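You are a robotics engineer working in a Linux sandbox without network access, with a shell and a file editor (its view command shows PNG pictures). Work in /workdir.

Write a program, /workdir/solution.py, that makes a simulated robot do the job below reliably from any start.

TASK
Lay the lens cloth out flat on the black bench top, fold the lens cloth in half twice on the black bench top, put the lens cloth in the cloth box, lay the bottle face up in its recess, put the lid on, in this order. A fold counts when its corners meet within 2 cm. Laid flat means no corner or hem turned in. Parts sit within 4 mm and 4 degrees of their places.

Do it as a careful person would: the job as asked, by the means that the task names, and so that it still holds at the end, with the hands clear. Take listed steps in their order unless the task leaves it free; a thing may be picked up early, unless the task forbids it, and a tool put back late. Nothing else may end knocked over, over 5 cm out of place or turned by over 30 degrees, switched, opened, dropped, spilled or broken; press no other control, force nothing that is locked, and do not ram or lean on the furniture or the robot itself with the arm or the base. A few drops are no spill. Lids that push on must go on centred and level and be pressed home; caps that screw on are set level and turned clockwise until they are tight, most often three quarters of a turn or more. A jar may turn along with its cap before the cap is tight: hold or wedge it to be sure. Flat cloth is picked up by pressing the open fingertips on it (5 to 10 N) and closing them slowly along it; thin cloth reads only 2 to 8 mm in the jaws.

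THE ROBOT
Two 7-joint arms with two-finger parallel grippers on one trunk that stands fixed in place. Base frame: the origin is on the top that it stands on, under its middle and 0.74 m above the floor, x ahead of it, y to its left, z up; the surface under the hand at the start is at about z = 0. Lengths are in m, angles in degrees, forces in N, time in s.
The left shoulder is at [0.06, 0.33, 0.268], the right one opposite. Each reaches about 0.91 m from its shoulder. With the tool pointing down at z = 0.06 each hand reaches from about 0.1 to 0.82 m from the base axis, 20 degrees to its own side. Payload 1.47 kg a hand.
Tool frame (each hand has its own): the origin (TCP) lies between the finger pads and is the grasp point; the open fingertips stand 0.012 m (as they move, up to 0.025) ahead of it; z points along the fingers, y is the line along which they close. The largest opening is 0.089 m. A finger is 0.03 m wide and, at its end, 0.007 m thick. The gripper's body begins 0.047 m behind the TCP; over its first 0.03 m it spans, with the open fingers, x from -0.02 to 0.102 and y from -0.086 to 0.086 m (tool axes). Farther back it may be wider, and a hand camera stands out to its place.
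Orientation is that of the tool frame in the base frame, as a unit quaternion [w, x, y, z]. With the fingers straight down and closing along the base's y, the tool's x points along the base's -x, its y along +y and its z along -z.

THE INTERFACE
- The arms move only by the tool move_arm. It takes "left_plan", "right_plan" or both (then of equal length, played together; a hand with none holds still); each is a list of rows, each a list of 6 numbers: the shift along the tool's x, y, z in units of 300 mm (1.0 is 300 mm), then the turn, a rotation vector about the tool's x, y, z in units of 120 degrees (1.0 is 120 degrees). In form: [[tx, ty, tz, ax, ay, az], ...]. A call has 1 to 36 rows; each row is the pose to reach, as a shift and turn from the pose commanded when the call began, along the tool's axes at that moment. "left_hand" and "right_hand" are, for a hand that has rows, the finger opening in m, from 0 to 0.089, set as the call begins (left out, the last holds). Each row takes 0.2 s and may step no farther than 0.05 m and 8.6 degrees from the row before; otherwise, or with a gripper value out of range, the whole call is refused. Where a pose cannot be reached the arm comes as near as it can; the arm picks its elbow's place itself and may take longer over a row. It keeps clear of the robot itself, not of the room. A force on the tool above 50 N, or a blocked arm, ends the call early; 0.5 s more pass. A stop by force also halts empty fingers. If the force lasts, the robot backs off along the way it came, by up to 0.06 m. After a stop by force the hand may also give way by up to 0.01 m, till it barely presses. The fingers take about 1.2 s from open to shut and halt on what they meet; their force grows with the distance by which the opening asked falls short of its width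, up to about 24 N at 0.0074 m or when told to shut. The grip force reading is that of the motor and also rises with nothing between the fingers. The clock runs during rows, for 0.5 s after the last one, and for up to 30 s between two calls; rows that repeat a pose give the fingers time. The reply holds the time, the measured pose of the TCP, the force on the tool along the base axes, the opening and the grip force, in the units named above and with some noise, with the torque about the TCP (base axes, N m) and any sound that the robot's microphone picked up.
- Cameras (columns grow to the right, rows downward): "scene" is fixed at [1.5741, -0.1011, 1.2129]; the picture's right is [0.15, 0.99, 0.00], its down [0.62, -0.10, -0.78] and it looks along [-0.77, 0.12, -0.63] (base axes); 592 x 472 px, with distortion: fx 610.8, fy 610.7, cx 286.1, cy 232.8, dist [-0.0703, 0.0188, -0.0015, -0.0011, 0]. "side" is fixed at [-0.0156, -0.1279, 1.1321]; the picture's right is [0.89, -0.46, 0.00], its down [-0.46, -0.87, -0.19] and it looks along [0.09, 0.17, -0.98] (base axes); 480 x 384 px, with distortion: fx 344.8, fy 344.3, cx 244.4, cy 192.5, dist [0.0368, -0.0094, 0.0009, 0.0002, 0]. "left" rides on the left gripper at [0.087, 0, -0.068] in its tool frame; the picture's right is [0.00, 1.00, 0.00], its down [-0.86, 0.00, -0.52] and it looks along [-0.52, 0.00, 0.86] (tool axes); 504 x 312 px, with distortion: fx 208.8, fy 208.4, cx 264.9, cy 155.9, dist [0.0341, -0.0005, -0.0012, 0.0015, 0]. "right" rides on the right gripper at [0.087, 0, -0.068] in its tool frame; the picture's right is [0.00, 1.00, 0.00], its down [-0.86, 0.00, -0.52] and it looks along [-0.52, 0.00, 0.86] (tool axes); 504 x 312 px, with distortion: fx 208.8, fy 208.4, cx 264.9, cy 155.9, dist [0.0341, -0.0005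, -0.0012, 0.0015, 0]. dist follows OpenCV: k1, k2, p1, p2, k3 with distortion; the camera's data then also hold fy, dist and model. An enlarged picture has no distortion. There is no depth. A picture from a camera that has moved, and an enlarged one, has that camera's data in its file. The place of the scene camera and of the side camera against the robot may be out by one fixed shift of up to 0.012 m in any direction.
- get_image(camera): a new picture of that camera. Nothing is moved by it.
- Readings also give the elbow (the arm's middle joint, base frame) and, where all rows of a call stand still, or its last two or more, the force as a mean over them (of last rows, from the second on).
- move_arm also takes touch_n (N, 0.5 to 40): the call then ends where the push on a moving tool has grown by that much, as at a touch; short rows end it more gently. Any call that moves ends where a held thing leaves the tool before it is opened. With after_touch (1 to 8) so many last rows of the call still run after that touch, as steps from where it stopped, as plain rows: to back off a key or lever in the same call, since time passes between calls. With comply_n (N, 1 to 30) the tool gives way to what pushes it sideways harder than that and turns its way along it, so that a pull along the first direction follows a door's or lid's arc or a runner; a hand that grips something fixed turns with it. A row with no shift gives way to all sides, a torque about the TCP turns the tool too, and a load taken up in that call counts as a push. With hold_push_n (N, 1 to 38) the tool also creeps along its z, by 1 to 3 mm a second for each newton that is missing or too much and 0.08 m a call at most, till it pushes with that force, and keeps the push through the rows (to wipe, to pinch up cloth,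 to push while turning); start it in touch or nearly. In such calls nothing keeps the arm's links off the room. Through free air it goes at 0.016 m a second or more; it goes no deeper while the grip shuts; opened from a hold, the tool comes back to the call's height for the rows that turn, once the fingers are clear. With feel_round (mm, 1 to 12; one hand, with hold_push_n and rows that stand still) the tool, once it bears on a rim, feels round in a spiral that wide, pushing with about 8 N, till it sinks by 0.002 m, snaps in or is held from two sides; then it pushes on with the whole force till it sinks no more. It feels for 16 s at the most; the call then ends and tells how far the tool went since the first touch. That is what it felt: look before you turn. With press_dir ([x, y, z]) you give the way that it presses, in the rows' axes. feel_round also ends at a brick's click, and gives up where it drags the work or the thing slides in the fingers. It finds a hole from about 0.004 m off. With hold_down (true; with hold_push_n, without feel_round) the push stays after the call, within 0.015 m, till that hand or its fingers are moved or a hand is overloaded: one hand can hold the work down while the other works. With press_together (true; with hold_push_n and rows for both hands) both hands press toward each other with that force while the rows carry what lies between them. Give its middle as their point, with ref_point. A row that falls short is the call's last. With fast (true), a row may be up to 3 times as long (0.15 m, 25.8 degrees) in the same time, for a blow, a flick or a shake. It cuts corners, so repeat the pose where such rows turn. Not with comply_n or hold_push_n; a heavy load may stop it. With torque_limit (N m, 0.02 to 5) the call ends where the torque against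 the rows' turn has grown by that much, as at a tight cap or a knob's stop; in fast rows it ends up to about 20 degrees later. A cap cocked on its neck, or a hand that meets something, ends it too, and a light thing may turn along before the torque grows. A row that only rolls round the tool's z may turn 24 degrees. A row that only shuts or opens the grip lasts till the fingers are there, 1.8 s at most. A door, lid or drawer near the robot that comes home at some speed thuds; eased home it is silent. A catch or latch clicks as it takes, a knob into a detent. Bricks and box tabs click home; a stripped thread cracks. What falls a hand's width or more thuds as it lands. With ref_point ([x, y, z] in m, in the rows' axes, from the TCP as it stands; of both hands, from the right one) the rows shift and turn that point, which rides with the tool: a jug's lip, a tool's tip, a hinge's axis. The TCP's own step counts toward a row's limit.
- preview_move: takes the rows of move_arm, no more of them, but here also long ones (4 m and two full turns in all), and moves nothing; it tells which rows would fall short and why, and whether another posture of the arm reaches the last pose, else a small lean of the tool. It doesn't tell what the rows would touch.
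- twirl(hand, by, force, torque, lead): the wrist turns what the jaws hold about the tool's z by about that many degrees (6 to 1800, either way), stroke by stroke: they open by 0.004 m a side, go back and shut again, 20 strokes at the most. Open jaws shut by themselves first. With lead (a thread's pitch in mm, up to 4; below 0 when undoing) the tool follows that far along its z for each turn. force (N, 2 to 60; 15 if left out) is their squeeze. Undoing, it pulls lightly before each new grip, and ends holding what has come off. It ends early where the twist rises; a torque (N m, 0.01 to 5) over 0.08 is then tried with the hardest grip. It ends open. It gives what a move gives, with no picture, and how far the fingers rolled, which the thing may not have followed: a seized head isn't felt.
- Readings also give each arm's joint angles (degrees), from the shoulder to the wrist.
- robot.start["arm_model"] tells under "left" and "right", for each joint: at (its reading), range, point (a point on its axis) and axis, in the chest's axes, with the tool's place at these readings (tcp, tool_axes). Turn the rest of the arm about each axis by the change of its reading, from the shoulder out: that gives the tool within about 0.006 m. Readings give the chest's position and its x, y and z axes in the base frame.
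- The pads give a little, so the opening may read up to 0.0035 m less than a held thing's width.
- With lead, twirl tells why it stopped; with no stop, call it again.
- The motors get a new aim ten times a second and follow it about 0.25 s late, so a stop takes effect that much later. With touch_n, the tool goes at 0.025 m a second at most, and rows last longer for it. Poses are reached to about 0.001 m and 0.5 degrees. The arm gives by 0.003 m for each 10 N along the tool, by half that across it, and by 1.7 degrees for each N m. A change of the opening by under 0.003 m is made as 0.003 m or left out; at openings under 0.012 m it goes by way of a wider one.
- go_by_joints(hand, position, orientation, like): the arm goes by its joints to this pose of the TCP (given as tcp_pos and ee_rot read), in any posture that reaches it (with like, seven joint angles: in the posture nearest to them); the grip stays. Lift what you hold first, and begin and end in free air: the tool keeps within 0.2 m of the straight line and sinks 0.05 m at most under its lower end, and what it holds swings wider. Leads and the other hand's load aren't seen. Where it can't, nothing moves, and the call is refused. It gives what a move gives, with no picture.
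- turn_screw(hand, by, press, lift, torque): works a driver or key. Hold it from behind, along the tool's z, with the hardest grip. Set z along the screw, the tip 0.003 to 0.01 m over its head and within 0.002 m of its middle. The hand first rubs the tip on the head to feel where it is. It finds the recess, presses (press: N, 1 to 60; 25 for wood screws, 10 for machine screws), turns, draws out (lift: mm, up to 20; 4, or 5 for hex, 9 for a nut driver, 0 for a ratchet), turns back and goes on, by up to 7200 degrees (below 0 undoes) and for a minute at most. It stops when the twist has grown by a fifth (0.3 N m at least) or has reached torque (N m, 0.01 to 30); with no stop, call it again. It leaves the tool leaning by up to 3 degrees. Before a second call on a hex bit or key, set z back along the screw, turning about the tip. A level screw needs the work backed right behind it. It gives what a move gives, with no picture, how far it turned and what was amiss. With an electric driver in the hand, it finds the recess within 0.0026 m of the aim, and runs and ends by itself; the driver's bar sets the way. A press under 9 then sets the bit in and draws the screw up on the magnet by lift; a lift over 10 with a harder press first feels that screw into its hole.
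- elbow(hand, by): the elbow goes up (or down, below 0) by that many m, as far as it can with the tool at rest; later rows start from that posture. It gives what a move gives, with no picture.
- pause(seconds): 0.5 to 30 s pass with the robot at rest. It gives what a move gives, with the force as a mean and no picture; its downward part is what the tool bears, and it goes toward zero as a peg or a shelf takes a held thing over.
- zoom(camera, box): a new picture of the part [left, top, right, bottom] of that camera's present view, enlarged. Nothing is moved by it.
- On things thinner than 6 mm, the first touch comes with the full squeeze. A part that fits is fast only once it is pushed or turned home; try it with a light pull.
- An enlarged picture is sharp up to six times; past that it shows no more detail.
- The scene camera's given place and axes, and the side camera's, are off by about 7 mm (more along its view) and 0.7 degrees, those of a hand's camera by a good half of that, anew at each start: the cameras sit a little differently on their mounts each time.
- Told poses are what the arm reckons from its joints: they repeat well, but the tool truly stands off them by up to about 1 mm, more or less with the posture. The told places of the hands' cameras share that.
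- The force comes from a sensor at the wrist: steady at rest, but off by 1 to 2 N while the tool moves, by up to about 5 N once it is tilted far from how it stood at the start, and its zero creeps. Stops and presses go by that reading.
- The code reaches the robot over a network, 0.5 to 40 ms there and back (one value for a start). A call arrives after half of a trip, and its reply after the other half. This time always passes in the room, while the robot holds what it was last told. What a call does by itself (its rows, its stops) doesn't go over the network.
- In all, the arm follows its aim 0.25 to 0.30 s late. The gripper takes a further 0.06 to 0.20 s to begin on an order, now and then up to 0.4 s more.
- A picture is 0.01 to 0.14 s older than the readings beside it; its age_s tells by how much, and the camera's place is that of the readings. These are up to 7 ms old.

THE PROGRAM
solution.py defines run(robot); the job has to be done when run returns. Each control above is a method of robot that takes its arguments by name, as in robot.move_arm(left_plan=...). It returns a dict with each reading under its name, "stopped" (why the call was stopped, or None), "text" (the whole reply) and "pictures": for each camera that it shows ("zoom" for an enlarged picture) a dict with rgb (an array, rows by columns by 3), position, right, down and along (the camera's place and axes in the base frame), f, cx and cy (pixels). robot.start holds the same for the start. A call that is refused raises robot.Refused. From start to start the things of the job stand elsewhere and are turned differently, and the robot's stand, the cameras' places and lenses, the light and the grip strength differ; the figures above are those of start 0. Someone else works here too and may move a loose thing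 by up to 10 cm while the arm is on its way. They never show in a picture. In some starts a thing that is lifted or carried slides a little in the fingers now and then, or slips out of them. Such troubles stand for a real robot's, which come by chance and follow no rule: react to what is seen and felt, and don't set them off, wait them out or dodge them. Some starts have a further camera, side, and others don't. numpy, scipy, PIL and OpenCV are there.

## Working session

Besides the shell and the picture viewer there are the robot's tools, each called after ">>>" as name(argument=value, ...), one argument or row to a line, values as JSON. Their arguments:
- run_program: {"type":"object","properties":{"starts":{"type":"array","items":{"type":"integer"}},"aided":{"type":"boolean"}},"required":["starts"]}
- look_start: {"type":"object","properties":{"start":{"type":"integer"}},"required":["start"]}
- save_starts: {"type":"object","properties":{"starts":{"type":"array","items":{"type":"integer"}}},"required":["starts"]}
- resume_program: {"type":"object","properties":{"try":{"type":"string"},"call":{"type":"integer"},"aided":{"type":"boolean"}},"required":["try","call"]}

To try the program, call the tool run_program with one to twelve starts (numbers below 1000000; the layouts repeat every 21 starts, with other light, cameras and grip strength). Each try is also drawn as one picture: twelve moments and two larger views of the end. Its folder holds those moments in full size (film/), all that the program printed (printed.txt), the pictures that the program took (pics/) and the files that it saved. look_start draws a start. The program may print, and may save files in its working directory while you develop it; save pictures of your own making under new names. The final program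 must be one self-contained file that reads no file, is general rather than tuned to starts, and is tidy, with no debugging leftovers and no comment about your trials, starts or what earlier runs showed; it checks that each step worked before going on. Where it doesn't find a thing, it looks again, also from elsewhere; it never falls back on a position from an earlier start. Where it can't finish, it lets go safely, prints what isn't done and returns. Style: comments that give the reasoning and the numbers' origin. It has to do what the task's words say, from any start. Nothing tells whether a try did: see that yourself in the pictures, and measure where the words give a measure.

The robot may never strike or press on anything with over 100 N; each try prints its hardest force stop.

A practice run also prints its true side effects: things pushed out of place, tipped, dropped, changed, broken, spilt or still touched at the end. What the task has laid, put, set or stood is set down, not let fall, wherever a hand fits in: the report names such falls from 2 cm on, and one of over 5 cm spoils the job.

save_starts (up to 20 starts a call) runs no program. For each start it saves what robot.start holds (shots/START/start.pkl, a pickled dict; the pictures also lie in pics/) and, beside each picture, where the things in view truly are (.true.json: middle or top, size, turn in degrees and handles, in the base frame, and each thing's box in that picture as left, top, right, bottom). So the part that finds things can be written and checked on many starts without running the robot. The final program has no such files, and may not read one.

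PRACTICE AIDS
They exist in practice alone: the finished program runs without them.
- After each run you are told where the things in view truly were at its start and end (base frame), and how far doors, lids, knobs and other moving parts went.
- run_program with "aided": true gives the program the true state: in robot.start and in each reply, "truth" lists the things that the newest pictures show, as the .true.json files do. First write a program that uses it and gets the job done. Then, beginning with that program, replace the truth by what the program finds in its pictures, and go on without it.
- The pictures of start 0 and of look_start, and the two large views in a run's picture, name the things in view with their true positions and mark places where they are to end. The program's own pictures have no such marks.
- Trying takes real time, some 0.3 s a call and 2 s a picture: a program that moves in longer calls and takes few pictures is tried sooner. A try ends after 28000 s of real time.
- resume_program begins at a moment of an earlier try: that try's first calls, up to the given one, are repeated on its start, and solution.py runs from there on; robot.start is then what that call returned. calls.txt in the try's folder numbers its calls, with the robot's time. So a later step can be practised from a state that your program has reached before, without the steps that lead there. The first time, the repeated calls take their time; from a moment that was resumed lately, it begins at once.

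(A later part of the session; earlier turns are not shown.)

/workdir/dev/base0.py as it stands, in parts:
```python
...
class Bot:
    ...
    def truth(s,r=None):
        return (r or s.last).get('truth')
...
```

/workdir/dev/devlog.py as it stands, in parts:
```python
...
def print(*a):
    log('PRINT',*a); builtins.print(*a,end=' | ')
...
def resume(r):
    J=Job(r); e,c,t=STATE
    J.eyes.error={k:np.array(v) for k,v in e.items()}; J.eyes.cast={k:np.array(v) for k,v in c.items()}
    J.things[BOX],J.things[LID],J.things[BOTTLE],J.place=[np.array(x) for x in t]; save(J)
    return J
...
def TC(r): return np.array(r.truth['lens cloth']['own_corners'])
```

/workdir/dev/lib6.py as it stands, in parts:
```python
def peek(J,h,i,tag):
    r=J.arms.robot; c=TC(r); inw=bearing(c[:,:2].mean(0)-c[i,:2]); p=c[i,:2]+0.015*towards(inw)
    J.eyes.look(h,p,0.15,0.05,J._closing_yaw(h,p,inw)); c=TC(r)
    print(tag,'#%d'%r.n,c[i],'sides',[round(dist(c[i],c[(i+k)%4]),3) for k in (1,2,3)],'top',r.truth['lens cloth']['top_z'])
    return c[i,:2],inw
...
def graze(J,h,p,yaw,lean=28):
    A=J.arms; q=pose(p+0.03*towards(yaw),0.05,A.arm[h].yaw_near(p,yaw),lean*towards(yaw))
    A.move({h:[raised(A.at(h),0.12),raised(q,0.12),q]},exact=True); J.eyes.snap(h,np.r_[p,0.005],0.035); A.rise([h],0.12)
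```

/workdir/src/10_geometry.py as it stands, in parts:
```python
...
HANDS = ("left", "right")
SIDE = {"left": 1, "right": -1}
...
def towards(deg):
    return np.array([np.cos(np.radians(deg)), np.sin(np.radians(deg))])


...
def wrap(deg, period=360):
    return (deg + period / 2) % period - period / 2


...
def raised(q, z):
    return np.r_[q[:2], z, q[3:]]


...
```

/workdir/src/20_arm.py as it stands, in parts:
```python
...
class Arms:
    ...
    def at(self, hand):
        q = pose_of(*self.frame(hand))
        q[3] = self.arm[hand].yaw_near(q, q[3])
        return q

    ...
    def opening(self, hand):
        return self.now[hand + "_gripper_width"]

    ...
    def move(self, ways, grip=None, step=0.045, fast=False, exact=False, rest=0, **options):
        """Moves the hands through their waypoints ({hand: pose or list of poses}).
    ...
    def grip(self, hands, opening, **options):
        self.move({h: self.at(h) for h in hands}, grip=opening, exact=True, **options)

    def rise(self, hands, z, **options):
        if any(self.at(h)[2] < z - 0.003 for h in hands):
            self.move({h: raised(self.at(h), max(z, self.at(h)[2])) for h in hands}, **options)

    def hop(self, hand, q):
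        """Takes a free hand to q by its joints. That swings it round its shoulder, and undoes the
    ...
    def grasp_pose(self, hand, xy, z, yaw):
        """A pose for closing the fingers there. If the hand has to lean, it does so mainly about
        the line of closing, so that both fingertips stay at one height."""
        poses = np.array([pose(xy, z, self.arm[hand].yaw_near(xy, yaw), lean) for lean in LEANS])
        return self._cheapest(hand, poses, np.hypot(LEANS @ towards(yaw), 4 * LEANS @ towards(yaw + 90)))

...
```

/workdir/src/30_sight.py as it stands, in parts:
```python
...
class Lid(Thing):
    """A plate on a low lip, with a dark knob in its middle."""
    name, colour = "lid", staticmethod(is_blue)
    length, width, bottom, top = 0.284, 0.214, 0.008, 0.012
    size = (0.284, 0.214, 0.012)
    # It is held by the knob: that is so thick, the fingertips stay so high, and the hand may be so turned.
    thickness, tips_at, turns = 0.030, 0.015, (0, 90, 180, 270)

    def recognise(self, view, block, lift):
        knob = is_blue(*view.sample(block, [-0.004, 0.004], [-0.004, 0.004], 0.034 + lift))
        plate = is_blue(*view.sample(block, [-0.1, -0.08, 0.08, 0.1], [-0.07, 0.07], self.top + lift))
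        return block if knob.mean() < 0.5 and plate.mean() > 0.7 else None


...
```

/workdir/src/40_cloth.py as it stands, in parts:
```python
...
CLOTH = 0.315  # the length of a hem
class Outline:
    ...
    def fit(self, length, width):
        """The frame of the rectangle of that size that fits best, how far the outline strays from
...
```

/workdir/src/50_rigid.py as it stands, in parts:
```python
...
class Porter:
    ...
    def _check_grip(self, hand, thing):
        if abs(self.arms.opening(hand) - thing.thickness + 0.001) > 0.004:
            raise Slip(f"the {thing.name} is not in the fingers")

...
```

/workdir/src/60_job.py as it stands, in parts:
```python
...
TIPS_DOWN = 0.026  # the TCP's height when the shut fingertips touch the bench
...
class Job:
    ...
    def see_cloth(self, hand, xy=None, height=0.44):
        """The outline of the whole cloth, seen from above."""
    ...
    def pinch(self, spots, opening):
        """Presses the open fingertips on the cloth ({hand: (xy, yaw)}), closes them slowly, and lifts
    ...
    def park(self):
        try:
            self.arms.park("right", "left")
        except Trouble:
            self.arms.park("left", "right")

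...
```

```bash
cd /workdir; cat mk.sh dev/devlog.py dev/exp5.py dev/lib6.py dev/exp6.py dev/off.py dev/fake.py dev/t8.py dev/mont.py dev/lg.sh; ls runs | tail -20; ls runs/029_start18 | head -50
```

```text
#!/bin/bash
cat src/*.py > solution.py
[ -n "$1" ] && cat dev/devlog.py $1 >> solution.py
if [ -n "$2" ]; then python3 - >> solution.py <<P
import pickle,numpy as np
e,c,t=pickle.load(open('runs/$2/err.pkl','rb'))
f=lambda d:{k:np.array(v).tolist() for k,v in d.items()}
print('STATE=',(f(e),f(c),[np.array(x).tolist() for x in t]))
P
fi
python3 -c "import ast;ast.parse(open('solution.py').read())"
# ---- development only
import time, pickle, builtins
np.set_printoptions(precision=3, suppress=True, linewidth=200)
_log=open('log.txt','w',buffering=1)
def log(*a): builtins.print(*a,file=_log)
class Spy:
    def __init__(s,robot):
        s._r=robot; s.start=dict(robot.start); s.Refused=robot.Refused; s.t0=time.time(); s.n=0; s.truth={}; s.k=0; s.t=0
        if 'arm_model' not in s.start:
            s.start['arm_model']=ARM_MODEL
        s._truth(s.start)
    def _truth(s,r):
        for t in r.get('truth') or []:
            if 'centre' in t: s.truth[t['name']]=t
    def __getattr__(s,name):
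        def call(**kw):
            r=getattr(s._r,name)(**kw); s.n+=1; s._truth(r); s.t=r.get('time',s.t)
            hs=[h for h in HANDS if h+'_plan' in kw or kw.get('hand')==h]
            log('[#%d %.0fs real %.0f] %s'%(s.n,s.t,time.time()-s.t0,name),{k:(len(v) if k.endswith('plan') else v) for k,v in kw.items() if k not in('position','orientation','like','hand')})
            if name!='preview_move':
              for h in hs:
                w,x,y,z=r[h+'_ee_rot']
                log('    ',h,pose_of(r[h+'_tcp_pos'],Rot.from_quat([x,y,z,w])),'F',r[h+'_force'],'w',r[h+'_gripper_width'],r[h+'_grip_force'],'j',[int(x) for x in r[h+'_joint angles']])
            extra=[l for l in r['text'].split('\n') if not l.startswith(('time:','left_','right_','chest','left joints allow','right joints allow','stops so far','hardest press'))]
            if extra and hs: log('   !!',extra)
            if name=='zoom': s.keep(kw['camera'],r['pictures']['zoom'])
            return r
        return call
    def cloth(s):
        t=s.truth.get('lens cloth')
        if t: log('   cloth',t['own_corners'],t['lies_open'],'top',t['top_z'])
        return t
    def keep(s,name,pic,marks=(),z=0.):
        t=s.cloth(); im=pic['rgb'].copy()
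        if t:
            for i,u in enumerate(project(pic,t['own_corners'])):
                if np.abs(u).max()<3000:
                    cv2.putText(im,str(i),(int(u[0])+3,int(u[1])),0,0.6,(255,0,0),2); cv2.circle(im,(int(u[0]),int(u[1])),2,(255,0,0),-1)
        for m in marks:
            u=project(pic,[m[0],m[1],z]); cv2.circle(im,(int(u[0]),int(u[1])),5,(0,0,255),2)
        s.k=s.n
        cv2.imwrite('s%03d_%s.png'%(s.k,name),im[:,:,::-1])
        pickle.dump((pic,dict(s.truth)),open('s%03d_%s.pkl'%(s.k,name),'wb'))
ARM_MODEL= {'left': {'at': [69.17, -42.2, -40.83, 129.87, -26.18, 85.11, -141.07], 'range': [[-175.0, 175.0], [-116.0, 118.0], [-175.0, 175.0], [-3.0, 181.0], [-175.0, 175.0], [-95.0, 178.0], [-175.0, 175.0]], 'point': [[0.06, 0.33, 0.0], [0.06, 0.33, 0.0], [-0.01, 0.514, 0.2171], [0.0326, 0.4987, 0.2438], [0.3241, 0.3071, 0.284], [0.3241, 0.3071, 0.284], [0.3833, 0.2593, 0.1871]], 'axis': [[0.0, 0.0, -1.0], [0.9347, 0.3555, 0.0], [0.2388, -0.6278, -0.7408], [0.535, 0.7217, -0.4392], [-0.7751, 0.6262, 0.0848], [0.6285, 0.7778, 0.0004], [-0.0006, -0.0001, 1.0]], 'slides': [False, False, False, False, False, False, False], 'tcp': [0.3833, 0.2593, 0.0373], 'tool_axes': [[-1.0, 0.0002, -0.0006], [0.0002, 1.0, 0.0001], [0.0006, 0.0001, -1.0]]}, 'right': {'at': [50.14, -17.7, -12.27, 114.66, -3.75, 82.61, -141.08], 'range': [[-175.0, 175.0], [-116.0, 118.0], [-175.0, 175.0], [-3.0, 181.0], [-175.0, 175.0], [-95.0, 178.0], [-175.0, 175.0]], 'point': [[0.06, -0.33, 0.0], [0.06, -0.33, 0.0], [0.0029, -0.3984, 0.2792], [0.0428, -0.368, 0.2948], [0.318, -0.1524, 0.3278], [0.318, -0.1524, 0.3278], [0.3772, -0.1046, 0.2308]], 'axis': [[0.0, 0.0, 1.0], [-0.7676, 0.641, 0.0], [-0.1948, -0.2333, 0.9527], [-0.6202, 0.7817, 0.0646], [0.7718, 0.6229, -0.1276], [-0.6281,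 0.7781, -0.0003], [0.001, 0.0004, -1.0]], 'slides': [False, False, False, False, False, False, False], 'tcp': [0.3774, -0.1045, 0.081], 'tool_axes': [[-1.0, 0.0002, -0.001], [0.0002, 1.0, 0.0004], [0.001, 0.0004, -1.0]]}}

def project(pic,X):
    d=(np.asarray(X,float)-pic['position'])@np.array([pic['right'],pic['down'],pic['along']]).T
    z=np.maximum(d[...,2],1e-6)
    return np.stack([pic['cx']+pic['f']*d[...,0]/z,pic['cy']+pic['f']*d[...,1]/z],-1)
def run(robot):
    try: main(Spy(robot))
    except Exception as e:
        import traceback; log(traceback.format_exc()); builtins.print('EXC',repr(e)[:100])
def print(*a):
    log('PRINT',*a); builtins.print(*a,end=' | ')
def save(J): pickle.dump((J.eyes.error,J.eyes.cast,(J.things[BOX],J.things[LID],J.things[BOTTLE],J.place)),open('err.pkl','wb'))
def resume(r):
    J=Job(r); e,c,t=STATE
    J.eyes.error={k:np.array(v) for k,v in e.items()}; J.eyes.cast={k:np.array(v) for k,v in c.items()}
    J.things[BOX],J.things[LID],J.things[BOTTLE],J.place=[np.array(x) for x in t]; save(J)
    return J
def watch(J,names):
    r=J.arms.robot
    for n in names:
        def w(n=n,f=getattr(J,n)):
            def g(*a,**k):
                log('BEGIN',n,r.n); builtins.print('%s#%d'%(n,r.n),end=' '); return f(*a,**k)
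            return g
        setattr(J,n,w())
    f0=J.see_cloth
    def see(*a,**k):
        o=f0(*a,**k); t=r.truth.get('lens cloth')
        if t: log('STATE',r.n,t['lies_open']); builtins.print('[#%d open %s]'%(r.n,t['lies_open']),end=' ')
        return o
    J.see_cloth=see
def TC(r): return np.array(r.truth['lens cloth']['own_corners'])
def main(r):
    J=Job(r); J.survey(); save(J)
    watch(J,['unfurl','spread'])
    J.make_room(); save(J)
    J.flatten()
    print('FLAT at',r.t)
def peek(J,h,i,tag):
    r=J.arms.robot; c=TC(r); inw=bearing(c[:,:2].mean(0)-c[i,:2]); p=c[i,:2]+0.015*towards(inw)
    J.eyes.look(h,p,0.15,0.05,J._closing_yaw(h,p,inw)); c=TC(r)
    print(tag,'#%d'%r.n,c[i],'sides',[round(dist(c[i],c[(i+k)%4]),3) for k in (1,2,3)],'top',r.truth['lens cloth']['top_z'])
    return c[i,:2],inw
def press(J,h,p,inw,w,f):
    A=J.arms; q=A.grasp_pose(h,p,TIPS_DOWN,J._closing_yaw(h,p,inw))
    A.move({h:[raised(q,0.06),raised(q,0.042)]},grip=w,rest=4); A.move({h:raised(q,0.018)},exact=True,touch_n=3)
    A.grip([h],w,rest=3,hold_push_n=f)

def graze(J,h,p,yaw,lean=28):
    A=J.arms; q=pose(p+0.03*towards(yaw),0.05,A.arm[h].yaw_near(p,yaw),lean*towards(yaw))
    A.move({h:[raised(A.at(h),0.12),raised(q,0.12),q]},exact=True); J.eyes.snap(h,np.r_[p,0.005],0.035); A.rise([h],0.12)
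def peek(J,h,i,tag):
    r=J.arms.robot; c=TC(r); inw=bearing(c[:,:2].mean(0)-c[i,:2]); p=c[i,:2]+0.015*towards(inw)
    J.eyes.look(h,p,0.15,0.05,J._closing_yaw(h,p,inw)); c=TC(r)
    print(tag,'#%d'%r.n,c[i],'sides',[round(dist(c[i],c[(i+k)%4]),3) for k in (1,2,3)],'top',r.truth['lens cloth']['top_z'])
    return c[i,:2],inw
def press(J,h,p,inw,w,f):
    A=J.arms; q=A.grasp_pose(h,p,TIPS_DOWN,J._closing_yaw(h,p,inw))
    A.move({h:[raised(q,0.06),raised(q,0.042)]},grip=w,rest=4); A.move({h:raised(q,0.018)},exact=True,touch_n=3)
    A.grip([h],w,rest=3,hold_push_n=f)

def graze(J,h,p,yaw,lean=28):
    A=J.arms; q=pose(p+0.03*towards(yaw),0.05,A.arm[h].yaw_near(p,yaw),lean*towards(yaw))
    A.move({h:[raised(A.at(h),0.12),raised(q,0.12),q]},exact=True); J.eyes.snap(h,np.r_[p,0.005],0.035); A.rise([h],0.12)
def main(r):
    J=resume(r); A=J.arms; E=J.eyes
    o=J.see_cloth('right')
    p,inw=peek(J,'right',1,'before')
    press(J,'left',p+0.30*towards(inw),inw+180,0.03,10); A.grip(['left'],0.03,rest=2,hold_push_n=10,hold_down=True)
    for f in (3,8):
        press(J,'right',p+0.03*towards(inw),inw,0.0,f)
        A.move({'right':shifted(A.at('right'),-0.06*towards(inw))},step=0.01,exact=True,hold_push_n=f); A.rise(['right'],0.08)
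        p,inw=peek(J,'right',1,'stroked %d'%f)
import pickle,numpy as np,glob,json,sys
for f in sorted(glob.glob('/workdir/src/*.py')): exec(open(f).read())
np.set_printoptions(precision=4,suppress=True,linewidth=200)
def load(run,k,cal=True):
    f=glob.glob(f'/workdir/runs/{run}/s{k:03d}_*.pkl')[0]; p,t=pickle.load(open(f,'rb')); h=f.split('_')[-1][:-4]
    e=glob.glob(f'/workdir/runs/{run}/err.pkl')
    if e and cal:
        err,cast=pickle.load(open(e[0],'rb'))[:2]; return View(p,cast[h]).remounted(err[h]),t
    return View(p),t
def ortho(v,F,a,b,z,res=0.00025,grid=0.01):
    al=np.arange(a[0],a[1],res); ac=np.arange(b[0],b[1],res)
    im=np.ascontiguousarray(np.clip(np.moveaxis(v.sample(np.array(F,float),al,ac,z),0,2),0,255).astype(np.uint8))
    for x in np.arange(np.ceil(a[0]/grid),a[1]/grid-.01):
        r=int(round((x*grid-a[0])/res)); im[r,::6]=(255,0,0); cv2.putText(im,'%d'%(x*grid*1000),(2,r),0,0.35,(255,255,0))
    for y in np.arange(np.ceil(b[0]/grid),b[1]/grid-.01):
        c=int(round((y*grid-b[0])/res)); im[::6,c]=(255,0,0); cv2.putText(im,'%d'%(y*grid*1000),(c,12),0,0.35,(255,255,0))
    return im
exec(open('/workdir/dev/off.py').read())
class Fake:
    class Refused(Exception): pass
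    def __init__(s,start=5,verbose=True):
        s.start=pickle.load(open(f'/workdir/shots/{start}/start.pkl','rb')); s.v=verbose
        ch=np.array(s.start['chest position']); s.arm={h:Arm(h,s.start['arm_model'][h],ch) for h in HANDS}
        s.j={h:np.array(s.start[h+'_joint angles'],float) for h in HANDS}; s.w={h:0.089 for h in HANDS}
    def reply(s):
        r=dict(stopped=None,text='')
        for h in HANDS:
            p,R=s.arm[h].forward(s.j[h])[:2]; x,y,z,w=Rot.from_matrix(R).as_quat()
            r.update({h+'_tcp_pos':p,h+'_ee_rot':[w,x,y,z],h+'_joint angles':s.j[h],h+'_gripper_width':max(s.w[h],0.002),h+'_grip_force':20,h+'_mean force':[0,0,0],h+'_force':[0,0,0]})
        return r
    def get_image(s,camera): return s.start
    def go_by_joints(s,hand,like,**k): s.j[hand]=np.array(like); return s.reply()
    def move_arm(s,**k):
        for h in HANDS:
            if h+'_plan' in k:
                p,R=s.arm[h].forward(s.j[h])[:2]; R=Rot.from_matrix(R)
                for row in k[h+'_plan']:
                    q=pose_of(p+R.apply(np.array(row[:3])*0.3),R*Rot.from_rotvec(np.array(row[3:])*120,degrees=True)); s.j[h]=s.arm[h].follow(s.j[h],q)
                s.w[h]=k.get(h+'_hand',s.w[h])
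                if s.v and len(k[h+'_plan'])>3: print('  ',h,q.round(2),s.j[h].round().astype(int),'room %.3f'%s.arm[h].room(s.j[h]))
        return s.reply()
def job(yb,verbose=False):
    J=Job(Fake(verbose=verbose)); J.park(); J.things.update({BOX:np.array([0.305,yb+0.35,0])})
    J.place=np.array([0.3425,min(0.04,yb+0.35-0.3025)])
    def take(hand,tip,bites=None):
        A=J.arms; yaw=J._closing_yaw(hand,tip.xy,tip.inward); A.hop(hand,A.view_pose(hand,tip.xy,0.21,[yaw]))
        xy=tip.xy+0.016*towards(tip.inward); J.pinch({hand:(xy,yaw)},0.04); print('   take',hand,A.at(hand).round(2)); return tip
    J.take=take
    return J

def layout(s):
    T={}
    for f in glob.glob(f'/workdir/shots/{s}/pics/*.true.json'):
        for t in json.load(open(f))['things']:
            if 'centre' in t: T[t['name']]=t
    l=T['box lid']; b=T['cleaner bottle']
    return T['cloth box']['centre'][1]-0.35,np.r_[l['centre'][:2],l['yaw']+90],np.r_[b['centre'][:2],b['yaw']]
def where(t):
    import traceback; return str(t)+' '+str([(f.name,f.lineno) for f in traceback.extract_tb(t.__traceback__)][1:4])
def why(A,h,j):
    arm=A.arm[h]; b=arm.balls(j)
    d=dict(wall=(b[:,0]-WALL_X-b[:,3]),pole=np.hypot(b[:,0],b[:,1])-POLE_RADIUS-b[:,3])
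    o={k:(round(v.min(),3),int(v.argmin())) for k,v in d.items()}; o['col']=round(gap_between(b[:4],b[-7:]),3); o['cam']=round(b[-1,2]-b[-1,3],3); o['all']=round(A.room(h,j),3); o['gap']=round(A.gap({h:j}),3)
    return {k:(tuple(map(float,v)) if isinstance(v,tuple) else float(v)) for k,v in o.items()}
exec(open('/workdir/dev/fake.py').read())
for s in range(21):
    yb,lid,bot=layout(s); res=[]
    for mode in ('room','bottle','lid'):
        J=job(yb); J.things[LID]=lid; J.things[BOTTLE]=bot; P=J.porter; P._check_grip=lambda *a:None
        def loc(th,h,J=J):
            J.arms.park(other(h)); xy=J.things[th][:2]; J.arms.hop(h,J.arms.view_pose(h,xy,th.close_up,J.arms.arm[h].heading(xy)+np.array([0,-45,45,-90,90])))
        P.locate=loc; n=[]; f=P.shift; P.shift=lambda th,g,f=f,n=n:(n.append(th.name),f(th,g))
        try:
            J.make_room()
            if mode!='room': P.shift(BOTTLE,[np.r_[J.place,90]])
            if mode=='lid': del J.things[BOTTLE]; P.shift(LID,[np.r_[J.place-[0,0.02],0]])
            res.append((n,J.things[BOTTLE].round(2)) if mode=='room' else 'ok')
        except Trouble as t: res.append(where(t))
    print(s,res)
import sys,cv2,numpy as np,os
def mont(files,out,cols=3,W=600):
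    ims=[]
    for f in files:
        im=cv2.imread(f); im=cv2.resize(im,(W,int(im.shape[0]*W/im.shape[1])),interpolation=cv2.INTER_CUBIC if W>im.shape[1] else cv2.INTER_AREA)
        cv2.putText(im,os.path.basename(f)[:-4],(4,14),0,0.5,(0,0,255),1)
        ims.append(im)
    rows=[]
    for k in range(0,len(ims),cols):
        r=ims[k:k+cols]; H=max(i.shape[0] for i in r)
        r=[np.pad(i,((0,H-i.shape[0]),(0,0),(0,0))) for i in r]
        while len(r)<cols: r.append(r[0]*0)
        rows.append(np.hstack(r))
    cv2.imwrite(out,np.vstack(rows))
if __name__=='__main__':
    mont(sys.argv[4:],sys.argv[1],int(sys.argv[2]),int(sys.argv[3]))
#!/bin/bash
# lg.sh run n : last n call lines, compact
grep -v "^   cloth" runs/$1/log.txt | awk '/^Traceback/{exit} {print}' | tail -$2 | sed -E "s/real [0-9]+//; s/'//g; s/ +/ /g" | cut -c1-190
grep -E "line [0-9]+, in" runs/$1/log.txt | sed -E 's/.*in //' | tr '\n' '>' ; echo
023_start2
023_start20
023_start3
023_start5
024_start1
024_start13
024_start2
024_start20
024_start3
024_start5
025_start2
026_start2
027_start2
028_start2
029_start0
029_start13
029_start16
029_start18
029_start3
029_start6
calls.txt
err.pkl
film
film.png
log.txt
pics
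printed.txt
s006_left.pkl
s006_left.png
s008_left.pkl
s008_left.png
s010_left.pkl
s010_left.png
s012_left.pkl
s012_left.png
s014_left.pkl
s014_left.png
s017_right.pkl
s017_right.png
s019_right.pkl
s019_right.png
s021_right.pkl
s021_right.png
s023_right.pkl
s023_right.png
s025_right.pkl
s025_right.png
s027_right.pkl
s027_right.png
s029_right.pkl
s029_right.png
s031_right.pkl
s031_right.png
s033_right.pkl
s033_right.png
s047_left.pkl
s047_left.png
s049_left.pkl
s049_left.png
s061_left.pkl
s061_left.png
s077_right.pkl
s077_right.png
s079_right.pkl
s079_right.png
s097_left.pkl
s097_left.png
s099_left.pkl
s099_left.png
s115_right.pkl
```

View /tmp/m.png

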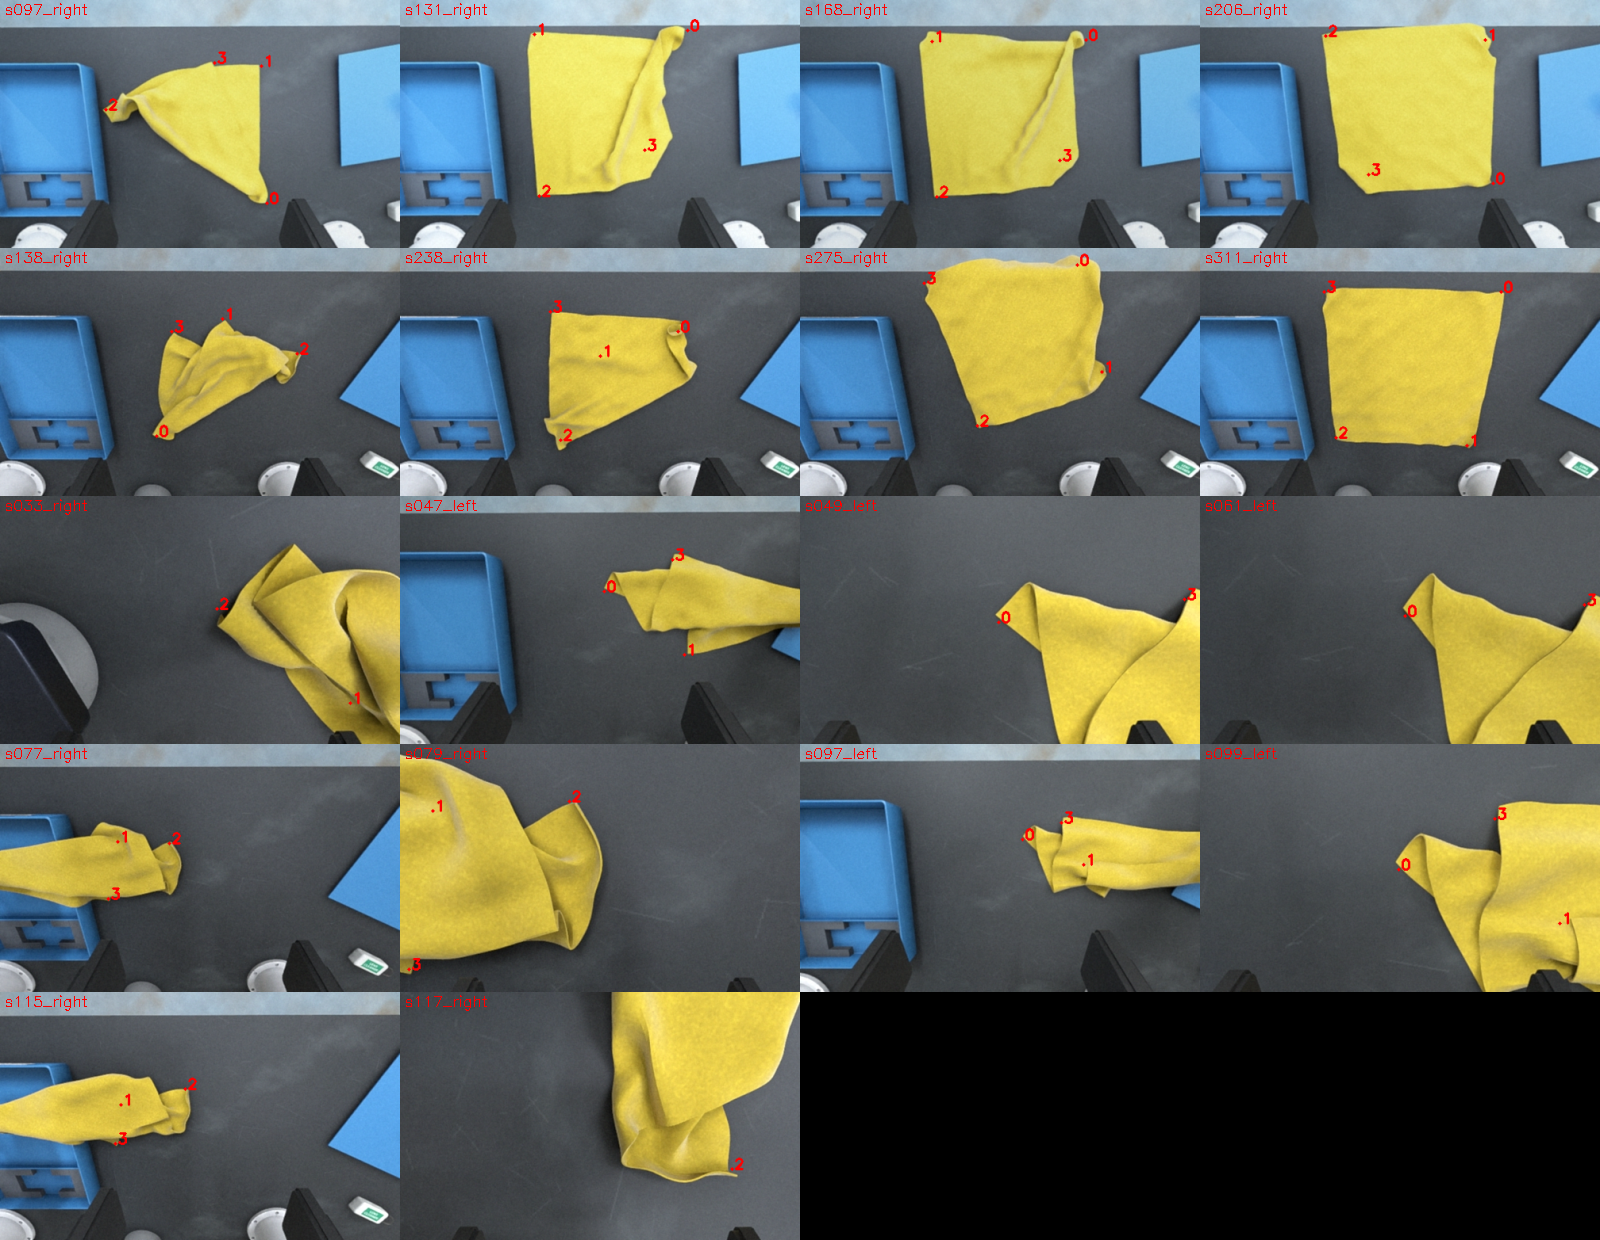

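```bash
cd /workdir; sed -i 's/thickness, tips_at, turns = 0.030, 0.015/thickness, tips_at, turns = 0.034, 0.015/; s/- thing.thickness + 0.001) > 0.004/- thing.thickness) > 0.004/' src/30_sight.py src/50_rigid.py
cat > dev/f1.py <<'E'
def double(J,middle,line,half,hang,way,goal,opening,yaws,drag=0.03):
    A=J.arms
    spots={h:(middle+half*SIDE[h]*towards(line),yaws[h]) for h in HANDS}
    for h in ('right','left'):
        A.hop(h,raised(A.grasp_pose(h,spots[h][0],TIPS_DOWN,spots[h][1]),0.12))
    ok=J.pinch(spots,opening)
    print('pinch',ok,[A.opening(h) for h in HANDS],'#%d'%A.robot.n)
    q0={h:A.at(h) for h in HANDS}
    def pair(xy,z): return {h:np.r_[q0[h][:2]-middle+xy,z,q0[h][3:]] for h in HANDS}
    A.move(pair(middle,hang+0.04),step=0.02,rest=2)
    u=towards(way); hem=goal-hang/2*u
    A.move(pair(hem-(0.02+drag)*u,hang+0.03),step=0.02,rest=3)
    course=[(0.015-drag,hang-0.01),(hang-0.045-drag,0.05),(hang-0.015,0.034)]
    A.move({h:[pair(hem+a*u,z)[h] for a,z in course] for h in HANDS},step=0.025)
    print('laid #%d'%A.robot.n)
    A.grip(HANDS,0.03); A.rise(HANDS,0.14)
    J.park()
    o=J.see_cloth('right',goal,0.36); c=TC(A.robot); print('#%d'%A.robot.n,c.round(3).tolist(),A.robot.truth['lens cloth']['top_z'])
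    return o
def main(r):
    J=resume(r); A=J.arms
    o=J.see_cloth('right'); f,stray,gaps=o.fit(CLOTH,CLOTH); print(f,stray,gaps,TC(r).round(3).tolist())
    line=wrap(f[2],90); A.park('right')
    goal=np.array([0.3425,-0.06])
    o=double(J,f[:2],line,CLOTH/2-0.02,CLOTH/2,line+90,goal,0.04,dict(left=line,right=line))
    f,stray,gaps=o.fit(CLOTH,CLOTH/2); print(f,stray,gaps)
    line=wrap(f[2],180)+90; A.park('right')
    o=double(J,f[:2],line,0.06,CLOTH/2,line-90,np.array([0.40,-0.06]),0.06,dict(left=line,right=line-180))
    f,stray,gaps=o.fit(CLOTH/2,CLOTH/2); print(f,stray,gaps)
E
./mk.sh dev/f1.py 029_start18; tail -3 runs/029_start18/calls.txt; grep -n "#311" runs/029_start18/log.txt
```

```text
367 645.2 s move_arm
368 646.6 s move_arm
369 647.4 s move_arm
698:[#311 540s real 1786] zoom {'camera': 'right', 'box': [149, 6, 380, 237]}
```

>>> resume_program(
  try="029_start18",
  call=311,
  aided=true,
)

```text
start 18: the program ran to its end; ended at 595 s after 29 calls; force stops 0; side effects: none; picture: runs/030_start18/film.png
truly, at the start (base frame, m): lens cloth middle [0.24, -0.124, 0.023], its own corners [[0.287, -0.181, 0.001], [0.214, -0.128, 0.003], [0.146, -0.018, 0.001], [0.293, -0.092, 0.005]], 21% lying open; black bench top top [0.165, -0.17, 0.0], turned 90.0 degrees; cloth box top [0.343, 0.18, 0.004], turned 90.0 degrees; cleaner bottle middle [0.119, -0.55, 0.014], turned -118.0 degrees; box lid middle [0.33, -0.578, 0.019], turned 156.0 degrees; cloth box middle [0.305, 0.18, 0.025], turned 90.0 degrees
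truly, at the end (base frame, m): lens cloth middle [0.343, -0.064, 0.003], its own corners [[0.499, -0.14, 0.005], [0.195, -0.118, 0.023], [0.188, -0.126, 0.012], [0.482, -0.128, 0.005]], 50% lying open; black bench top top [0.165, -0.17, 0.0], turned 90.0 degrees; cloth box top [0.343, 0.18, 0.004], turned 90.0 degrees; cleaner bottle middle [0.119, -0.55, 0.014], turned -118.0 degrees; box lid middle [0.33, -0.578, 0.019], turned 156.0 degrees; yellow test lead middle [0.373, 0.586, 0.003]; yellow lead plug middle [0.253, 0.564, 0.006], turned 90.0 degrees; cloth box middle [0.305, 0.18, 0.025], turned 90.0 degrees; yellow lead plug middle [0.253, 0.608, 0.006], turned 90.0 degrees; white test lead middle [0.373, 0.696, 0.003]; white lead plug middle [0.253, 0.674, 0.006], turned 90.0 degrees; white lead plug middle [0.253, 0.718, 0.006], turned 90.0 degrees
[  0.332  -0.14  177.649] 0.010570686071263768 [0.004 0.003 0.015 0.007] [[0.484, -0.298, 0.001], [0.177, -0.273, 0.02], [0.185, 0.022, 0.001], [0.482, 0.005, 0.009]] | pinch True [0.0028, 0.0028] #16 | laid #19 | #27 [[0.499, -0.14, 0.005], [0.195, -0.118, 0.023], [0.188, -0.126, 0.012], [0.482, -0.128, 0.005]] 0.023 | [  0.343  -0.062 178.01 ] 0.006383139765674145 [0.007 0.003 0.002 0.002] | EXC Trouble('the arms would meet')
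```

```bash
cd /workdir; ls runs/030_start18/*.png; dev/lg.sh 030_start18 50; python3 dev/mont.py /tmp/m.png 2 700 runs/030_start18/s0*.png
```

```text
runs/030_start18/film.png
runs/030_start18/s004_right.png
runs/030_start18/s027_right.png
 right [ 0.196 -0.132 0.026 -2.521 -0.237 -0.339] F [1.7, -0.8, 7.6] w 0.0304 1.0 j [47, -16, 10, 175, 8, 21, 52]
[#12 556s ] move_arm {left_plan: 1, right_plan: 1, hold_push_n: 8, left_hand: 0.014, right_hand: 0.014}
 left [ 0.471 -0.146 0.027 -2.521 -0.448 0.468] F [1.4, 0.1, 6.9] w 0.0116 0.1 j [49, 44, 0, 86, 0, 48, 46]
 right [ 0.196 -0.132 0.027 -2.177 -0.35 -0.337] F [-3.0, -0.7, 15.8] w 0.0116 0.8 j [48, -17, 10, 175, 8, 21, 52]
[#13 561s ] move_arm {left_plan: 1, right_plan: 1, hold_push_n: 8, left_hand: 0.0, right_hand: 0.0}
 left [ 0.471 -0.146 0.026 -2.292 -0.339 0.236] F [1.3, 1.5, 7.3] w 0.0028 4.3 j [49, 44, 0, 86, 0, 48, 46]
 right [ 0.196 -0.133 0.026 -2.177 -0.35 -0.337] F [-7.4, -5.0, 35.6] w 0.0028 6.8 j [48, -17, 10, 175, 8, 20, 52]
[#14 563s ] move_arm {left_plan: 1, right_plan: 1, left_hand: 0.009, right_hand: 0.009}
 left [ 0.472 -0.146 0.027 -2.292 -0.454 0.238] F [0.4, -0.1, 0.8] w 0.0096 0.1 j [49, 44, 0, 86, 0, 48, 46]
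 right [ 0.195 -0.133 0.027 -2.177 -0.352 -0.452] F [0.5, 0.8, 6.1] w 0.0096 0.1 j [48, -17, 10, 175, 8, 20, 52]
[#15 568s ] move_arm {left_plan: 1, right_plan: 1, left_hand: 0.0, right_hand: 0.0}
 left [ 0.472 -0.146 0.027 -2.292 -0.454 0.238] F [0.4, 0.5, 1.6] w 0.0028 9.1 j [49, 44, 0, 86, 0, 48, 46]
 right [ 0.195 -0.133 0.027 -2.062 -0.123 -0.456] F [0.7, 1.1, 3.3] w 0.0028 8.3 j [48, -17, 10, 175, 8, 20, 51]
[#16 569s ] move_arm {left_plan: 1, right_plan: 1}
 left [ 0.469 -0.145 0.043 -2.292 0.117 0.112] F [0.7, -0.1, -0.4] w 0.0028 9.1 j [49, 42, 0, 86, 0, 50, 46]
 right [ 0.195 -0.134 0.046 -2.062 -0.237 -0.454] F [0.1, 0.3, -0.7] w 0.0028 8.8 j [48, -24, 9, 175, 8, 28, 51]
PRINT pinch True [0.0028, 0.0028] #16
[#17 572s ] move_arm {left_plan: 10, right_plan: 10}
 left [ 0.469 -0.145 0.197 -2.292 0.002 0.115] F [0.2, 0.0, -0.3] w 0.0028 9.4 j [49, 32, 0, 77, 0, 70, 46]
 right [ 0.196 -0.133 0.198 -2.19 7.081 9.971] F [0.5, 0.6, -1.0] w 0.0028 8.6 j [45, -35, 9, 151, 4, 76, 52]
[#18 574s ] move_arm {left_plan: 6, right_plan: 6}
 left [ 0.475 -0.194 0.187 -2.292 0.002 0.115] F [0.2, 0.0, -0.4] w 0.0028 9.0 j [51, 43, 0, 60, 0, 75, 49]
 right [ 0.199 -0.183 0.187 -2.075 8.543 8.803] F [0.3, 0.6, -1.1] w 0.0028 8.7 j [43, -43, 2, 158, 1, 77, 46]
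[#19 577s ] move_arm {left_plan: 12, right_plan: 12}
 left [ 0.482 -0.002 0.035 -2.292 0.005 0.229] F [0.2, -0.3, -0.2] w 0.0028 9.2 j [39, 28, -1, 112, 1, 38, 34]
 right [ 0.208 0.009 0.033 -2.177 -0.007 -0.344] F [0.0, 0.5, -0.4] w 0.0028 8.7 j [47, 4, 18, 150, -3, 25, 71]
PRINT laid #19
[#20 578s ] move_arm {left_plan: 1, right_plan: 1, left_hand: 0.03, right_hand: 0.03}
 left [ 0.482 -0.002 0.035 -2.292 0.005 0.229] F [0.6, 0.3, -0.2] w 0.0296 0.1 j [39, 28, -1, 112, 1, 38, 34]
 right [ 0.208 0.008 0.033 -2.292 -0.005 -0.229] F [0.1, 0.7, -0.8] w 0.0296 0.1 j [47, 4, 18, 150, -3, 25, 71]
[#21 579s ] move_arm {left_plan: 3, right_plan: 3}
 left [ 0.482 -0.002 0.141 -2.292 0.117 0.112] F [0.1, 0.0, -0.1] w 0.0296 0.2 j [39, 18, -1, 108, 0, 53, 35]
 right [ 0.207 0.008 0.14 -2.177 -0.123 -0.456] F [-0.1, 1.0, -0.6] w 0.0296 0.1 j [47, -13, 19, 145, 6, 46, 64]
[#22 581s ] go_by_joints {}
 right [ 0.355 -0.537 0.16 -35.057 0.035 0.109] F [-0.1, 0.9, -0.9] w 0.0296 0.0 j [-33, -16, -1, 145, 0, 50, 0]
[#23 583s ] go_by_joints {}
 right [ 0.421 -0.45 0.26 -0.229 -0.115 0. ] F [-0.1, 0.9, -0.7] w 0.0296 0.1 j [-16, -18, -2, 130, 0, 68, -17]
[#24 585s ] go_by_joints {}
 left [ 0.42 0.449 0.26 -0.344 -0.114 0.115] F [0.7, 0.5, -0.3] w 0.0296 0.1 j [-15, -18, -2, 130, 0, 68, -17]
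[#25 588s ] go_by_joints {}
 right [ 0.306 -0.06 0.269 -0. -17.945 0.115] F [0.2, 1.1, -0.3] w 0.0296 0.0 j [40, -31, 13, 142, -8, 57, 56]
[#26 589s ] move_arm {right_plan: 1, right_hand: 0.089}
 right [ 0.306 -0.06 0.268 -0. -17.945 0.115] F [0.1, 0.9, -0.3] w 0.0888 0.1 j [40, -31, 13, 142, -8, 57, 56]
[#27 589s ] zoom {camera: right, box: [118, 0, 411, 268]}
PRINT #27 [[0.499, -0.14, 0.005], [0.195, -0.118, 0.023], [0.188, -0.126, 0.012], [0.482, -0.128, 0.005]] 0.023
PRINT [ 0.343 -0.062 178.01 ] 0.006383139765674145 [0.007 0.003 0.002 0.002]
[#28 592s ] go_by_joints {}
 right [ 0.42 -0.451 0.26 0.115 -0.229 -0.115] F [0.0, 0.7, -0.6] w 0.0888 0.1 j [-16, -18, -2, 130, 0, 67, -18]
[#29 595s ] go_by_joints {}
 right [ 0.341 -0.122 0.12 -91.701 0.002 0.162] F [0.1, 0.8, -0.5] w 0.0888 0.1 j [20, -13, 16, 150, 5, 43, 124]
run>main>double>hop>
```

View /tmp/m.png

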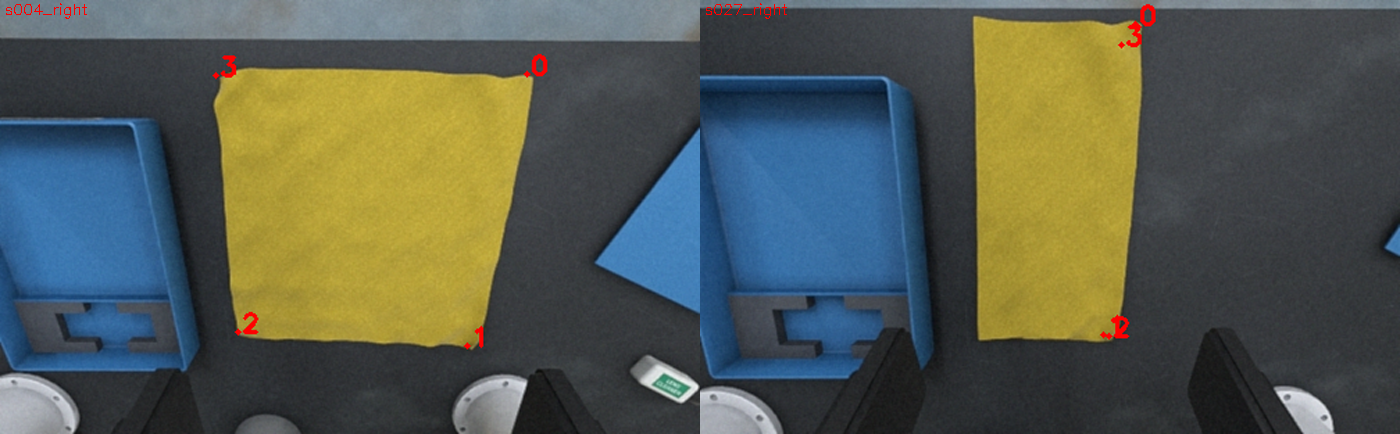

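```bash
cd /workdir; cat dev/lib6.py > dev/f2.py; cat >> dev/f2.py <<'E'
def main(r):
    J=resume(r); A=J.arms
    o=J.see_cloth('right')
    for i,h in ((1,'right'),(3,'left')):
        J.park()
        p,inw=peek(J,h,i,'c%d'%i)
        for yaw in ((0,90,45) if i==1 else (0,-90,-45)):
            try: graze(J,h,p,yaw)
            except Trouble as t: print(t)
E
./mk.sh dev/f2.py 029_start18
```

```text
(no output)
```

>>> resume_program(
  try="029_start18",
  call=311,
  aided=true,
)

```text
start 18: the program ran to its end; ended at 563 s after 26 calls; force stops 0; side effects: none; picture: runs/031_start18/film.png
truly, at the start (base frame, m): lens cloth middle [0.24, -0.124, 0.023], its own corners [[0.287, -0.181, 0.001], [0.214, -0.128, 0.003], [0.146, -0.018, 0.001], [0.293, -0.092, 0.005]], 21% lying open; black bench top top [0.165, -0.17, 0.0], turned 90.0 degrees; cloth box top [0.343, 0.18, 0.004], turned 90.0 degrees; cleaner bottle middle [0.119, -0.55, 0.014], turned -118.0 degrees; box lid middle [0.33, -0.578, 0.019], turned 156.0 degrees; cloth box middle [0.305, 0.18, 0.025], turned 90.0 degrees
truly, at the end (base frame, m): lens cloth middle [0.332, -0.138, 0.002], its own corners [[0.484, -0.298, 0.001], [0.177, -0.273, 0.02], [0.185, 0.022, 0.001], [0.482, 0.005, 0.009]], 98% lying open; black bench top top [0.165, -0.17, 0.0], turned 90.0 degrees; cloth box top [0.343, 0.18, 0.004], turned 90.0 degrees; cleaner bottle middle [0.119, -0.55, 0.014], turned -118.0 degrees; box lid middle [0.33, -0.578, 0.019], turned 156.0 degrees; yellow test lead middle [0.373, 0.586, 0.003]; yellow lead plug middle [0.253, 0.564, 0.006], turned 90.0 degrees; yellow lead plug middle [0.253, 0.608, 0.006], turned 90.0 degrees; white test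 lead middle [0.373, 0.696, 0.003]; white lead plug middle [0.253, 0.674, 0.006], turned 90.0 degrees; cloth box middle [0.305, 0.18, 0.025], turned 90.0 degrees; white lead plug middle [0.253, 0.718, 0.006], turned 90.0 degrees
EXC Trouble('it found no way there; nothing moved')
```

```bash
cd /workdir; python3 dev/mont.py /tmp/m.png 4 400 $(ls runs/031_start18/s0*.png | tail -n +2); grep -n "BEGIN\|PRINT" runs/029_start18/log.txt | tail -12
```

```text
503:PRINT diagonal 0.3
522:PRINT share 0.57 stray 0.111 [  1.  15. 153. 144.]
523:BEGIN spread 238
588:PRINT hem 0.26
613:PRINT share 0.78 stray 0.066 [39. 20. 39. 73.]
614:BEGIN spread 275
676:PRINT hem 0.25
701:PRINT share 1.00 stray 0.011 [ 4.  3. 15.  7.]
702:BEGIN unfurl 311
738:PRINT trail right 0.379
776:PRINT trail left 0.38
827:PRINT diagonal 0.32Traceback (most recent call last):
  File "/workdir/dev/mont.py", line 16, in <module>
    mont(sys.argv[4:],sys.argv[1],int(sys.argv[2]),int(sys.argv[3]))
    ~~~~^^^^^^^^^^^^^^^^^^^^^^^^^^^^^^^^^^^^^^^^^^^^^^^^^^^^^^^^^^^^
  File "/workdir/dev/mont.py", line 14, in mont
    cv2.imwrite(out,np.vstack(rows))
                    ~~~~~~~~~^^^^^^
    return _nx.concatenate(arrs, 0, dtype=dtype, casting=casting)
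           ~~~~~~~~~~~~~~~^^^^^^^^^^^^^^^^^^^^^^^^^^^^^^^^^^^^^^^
ValueError: need at least one array to concatenate
```

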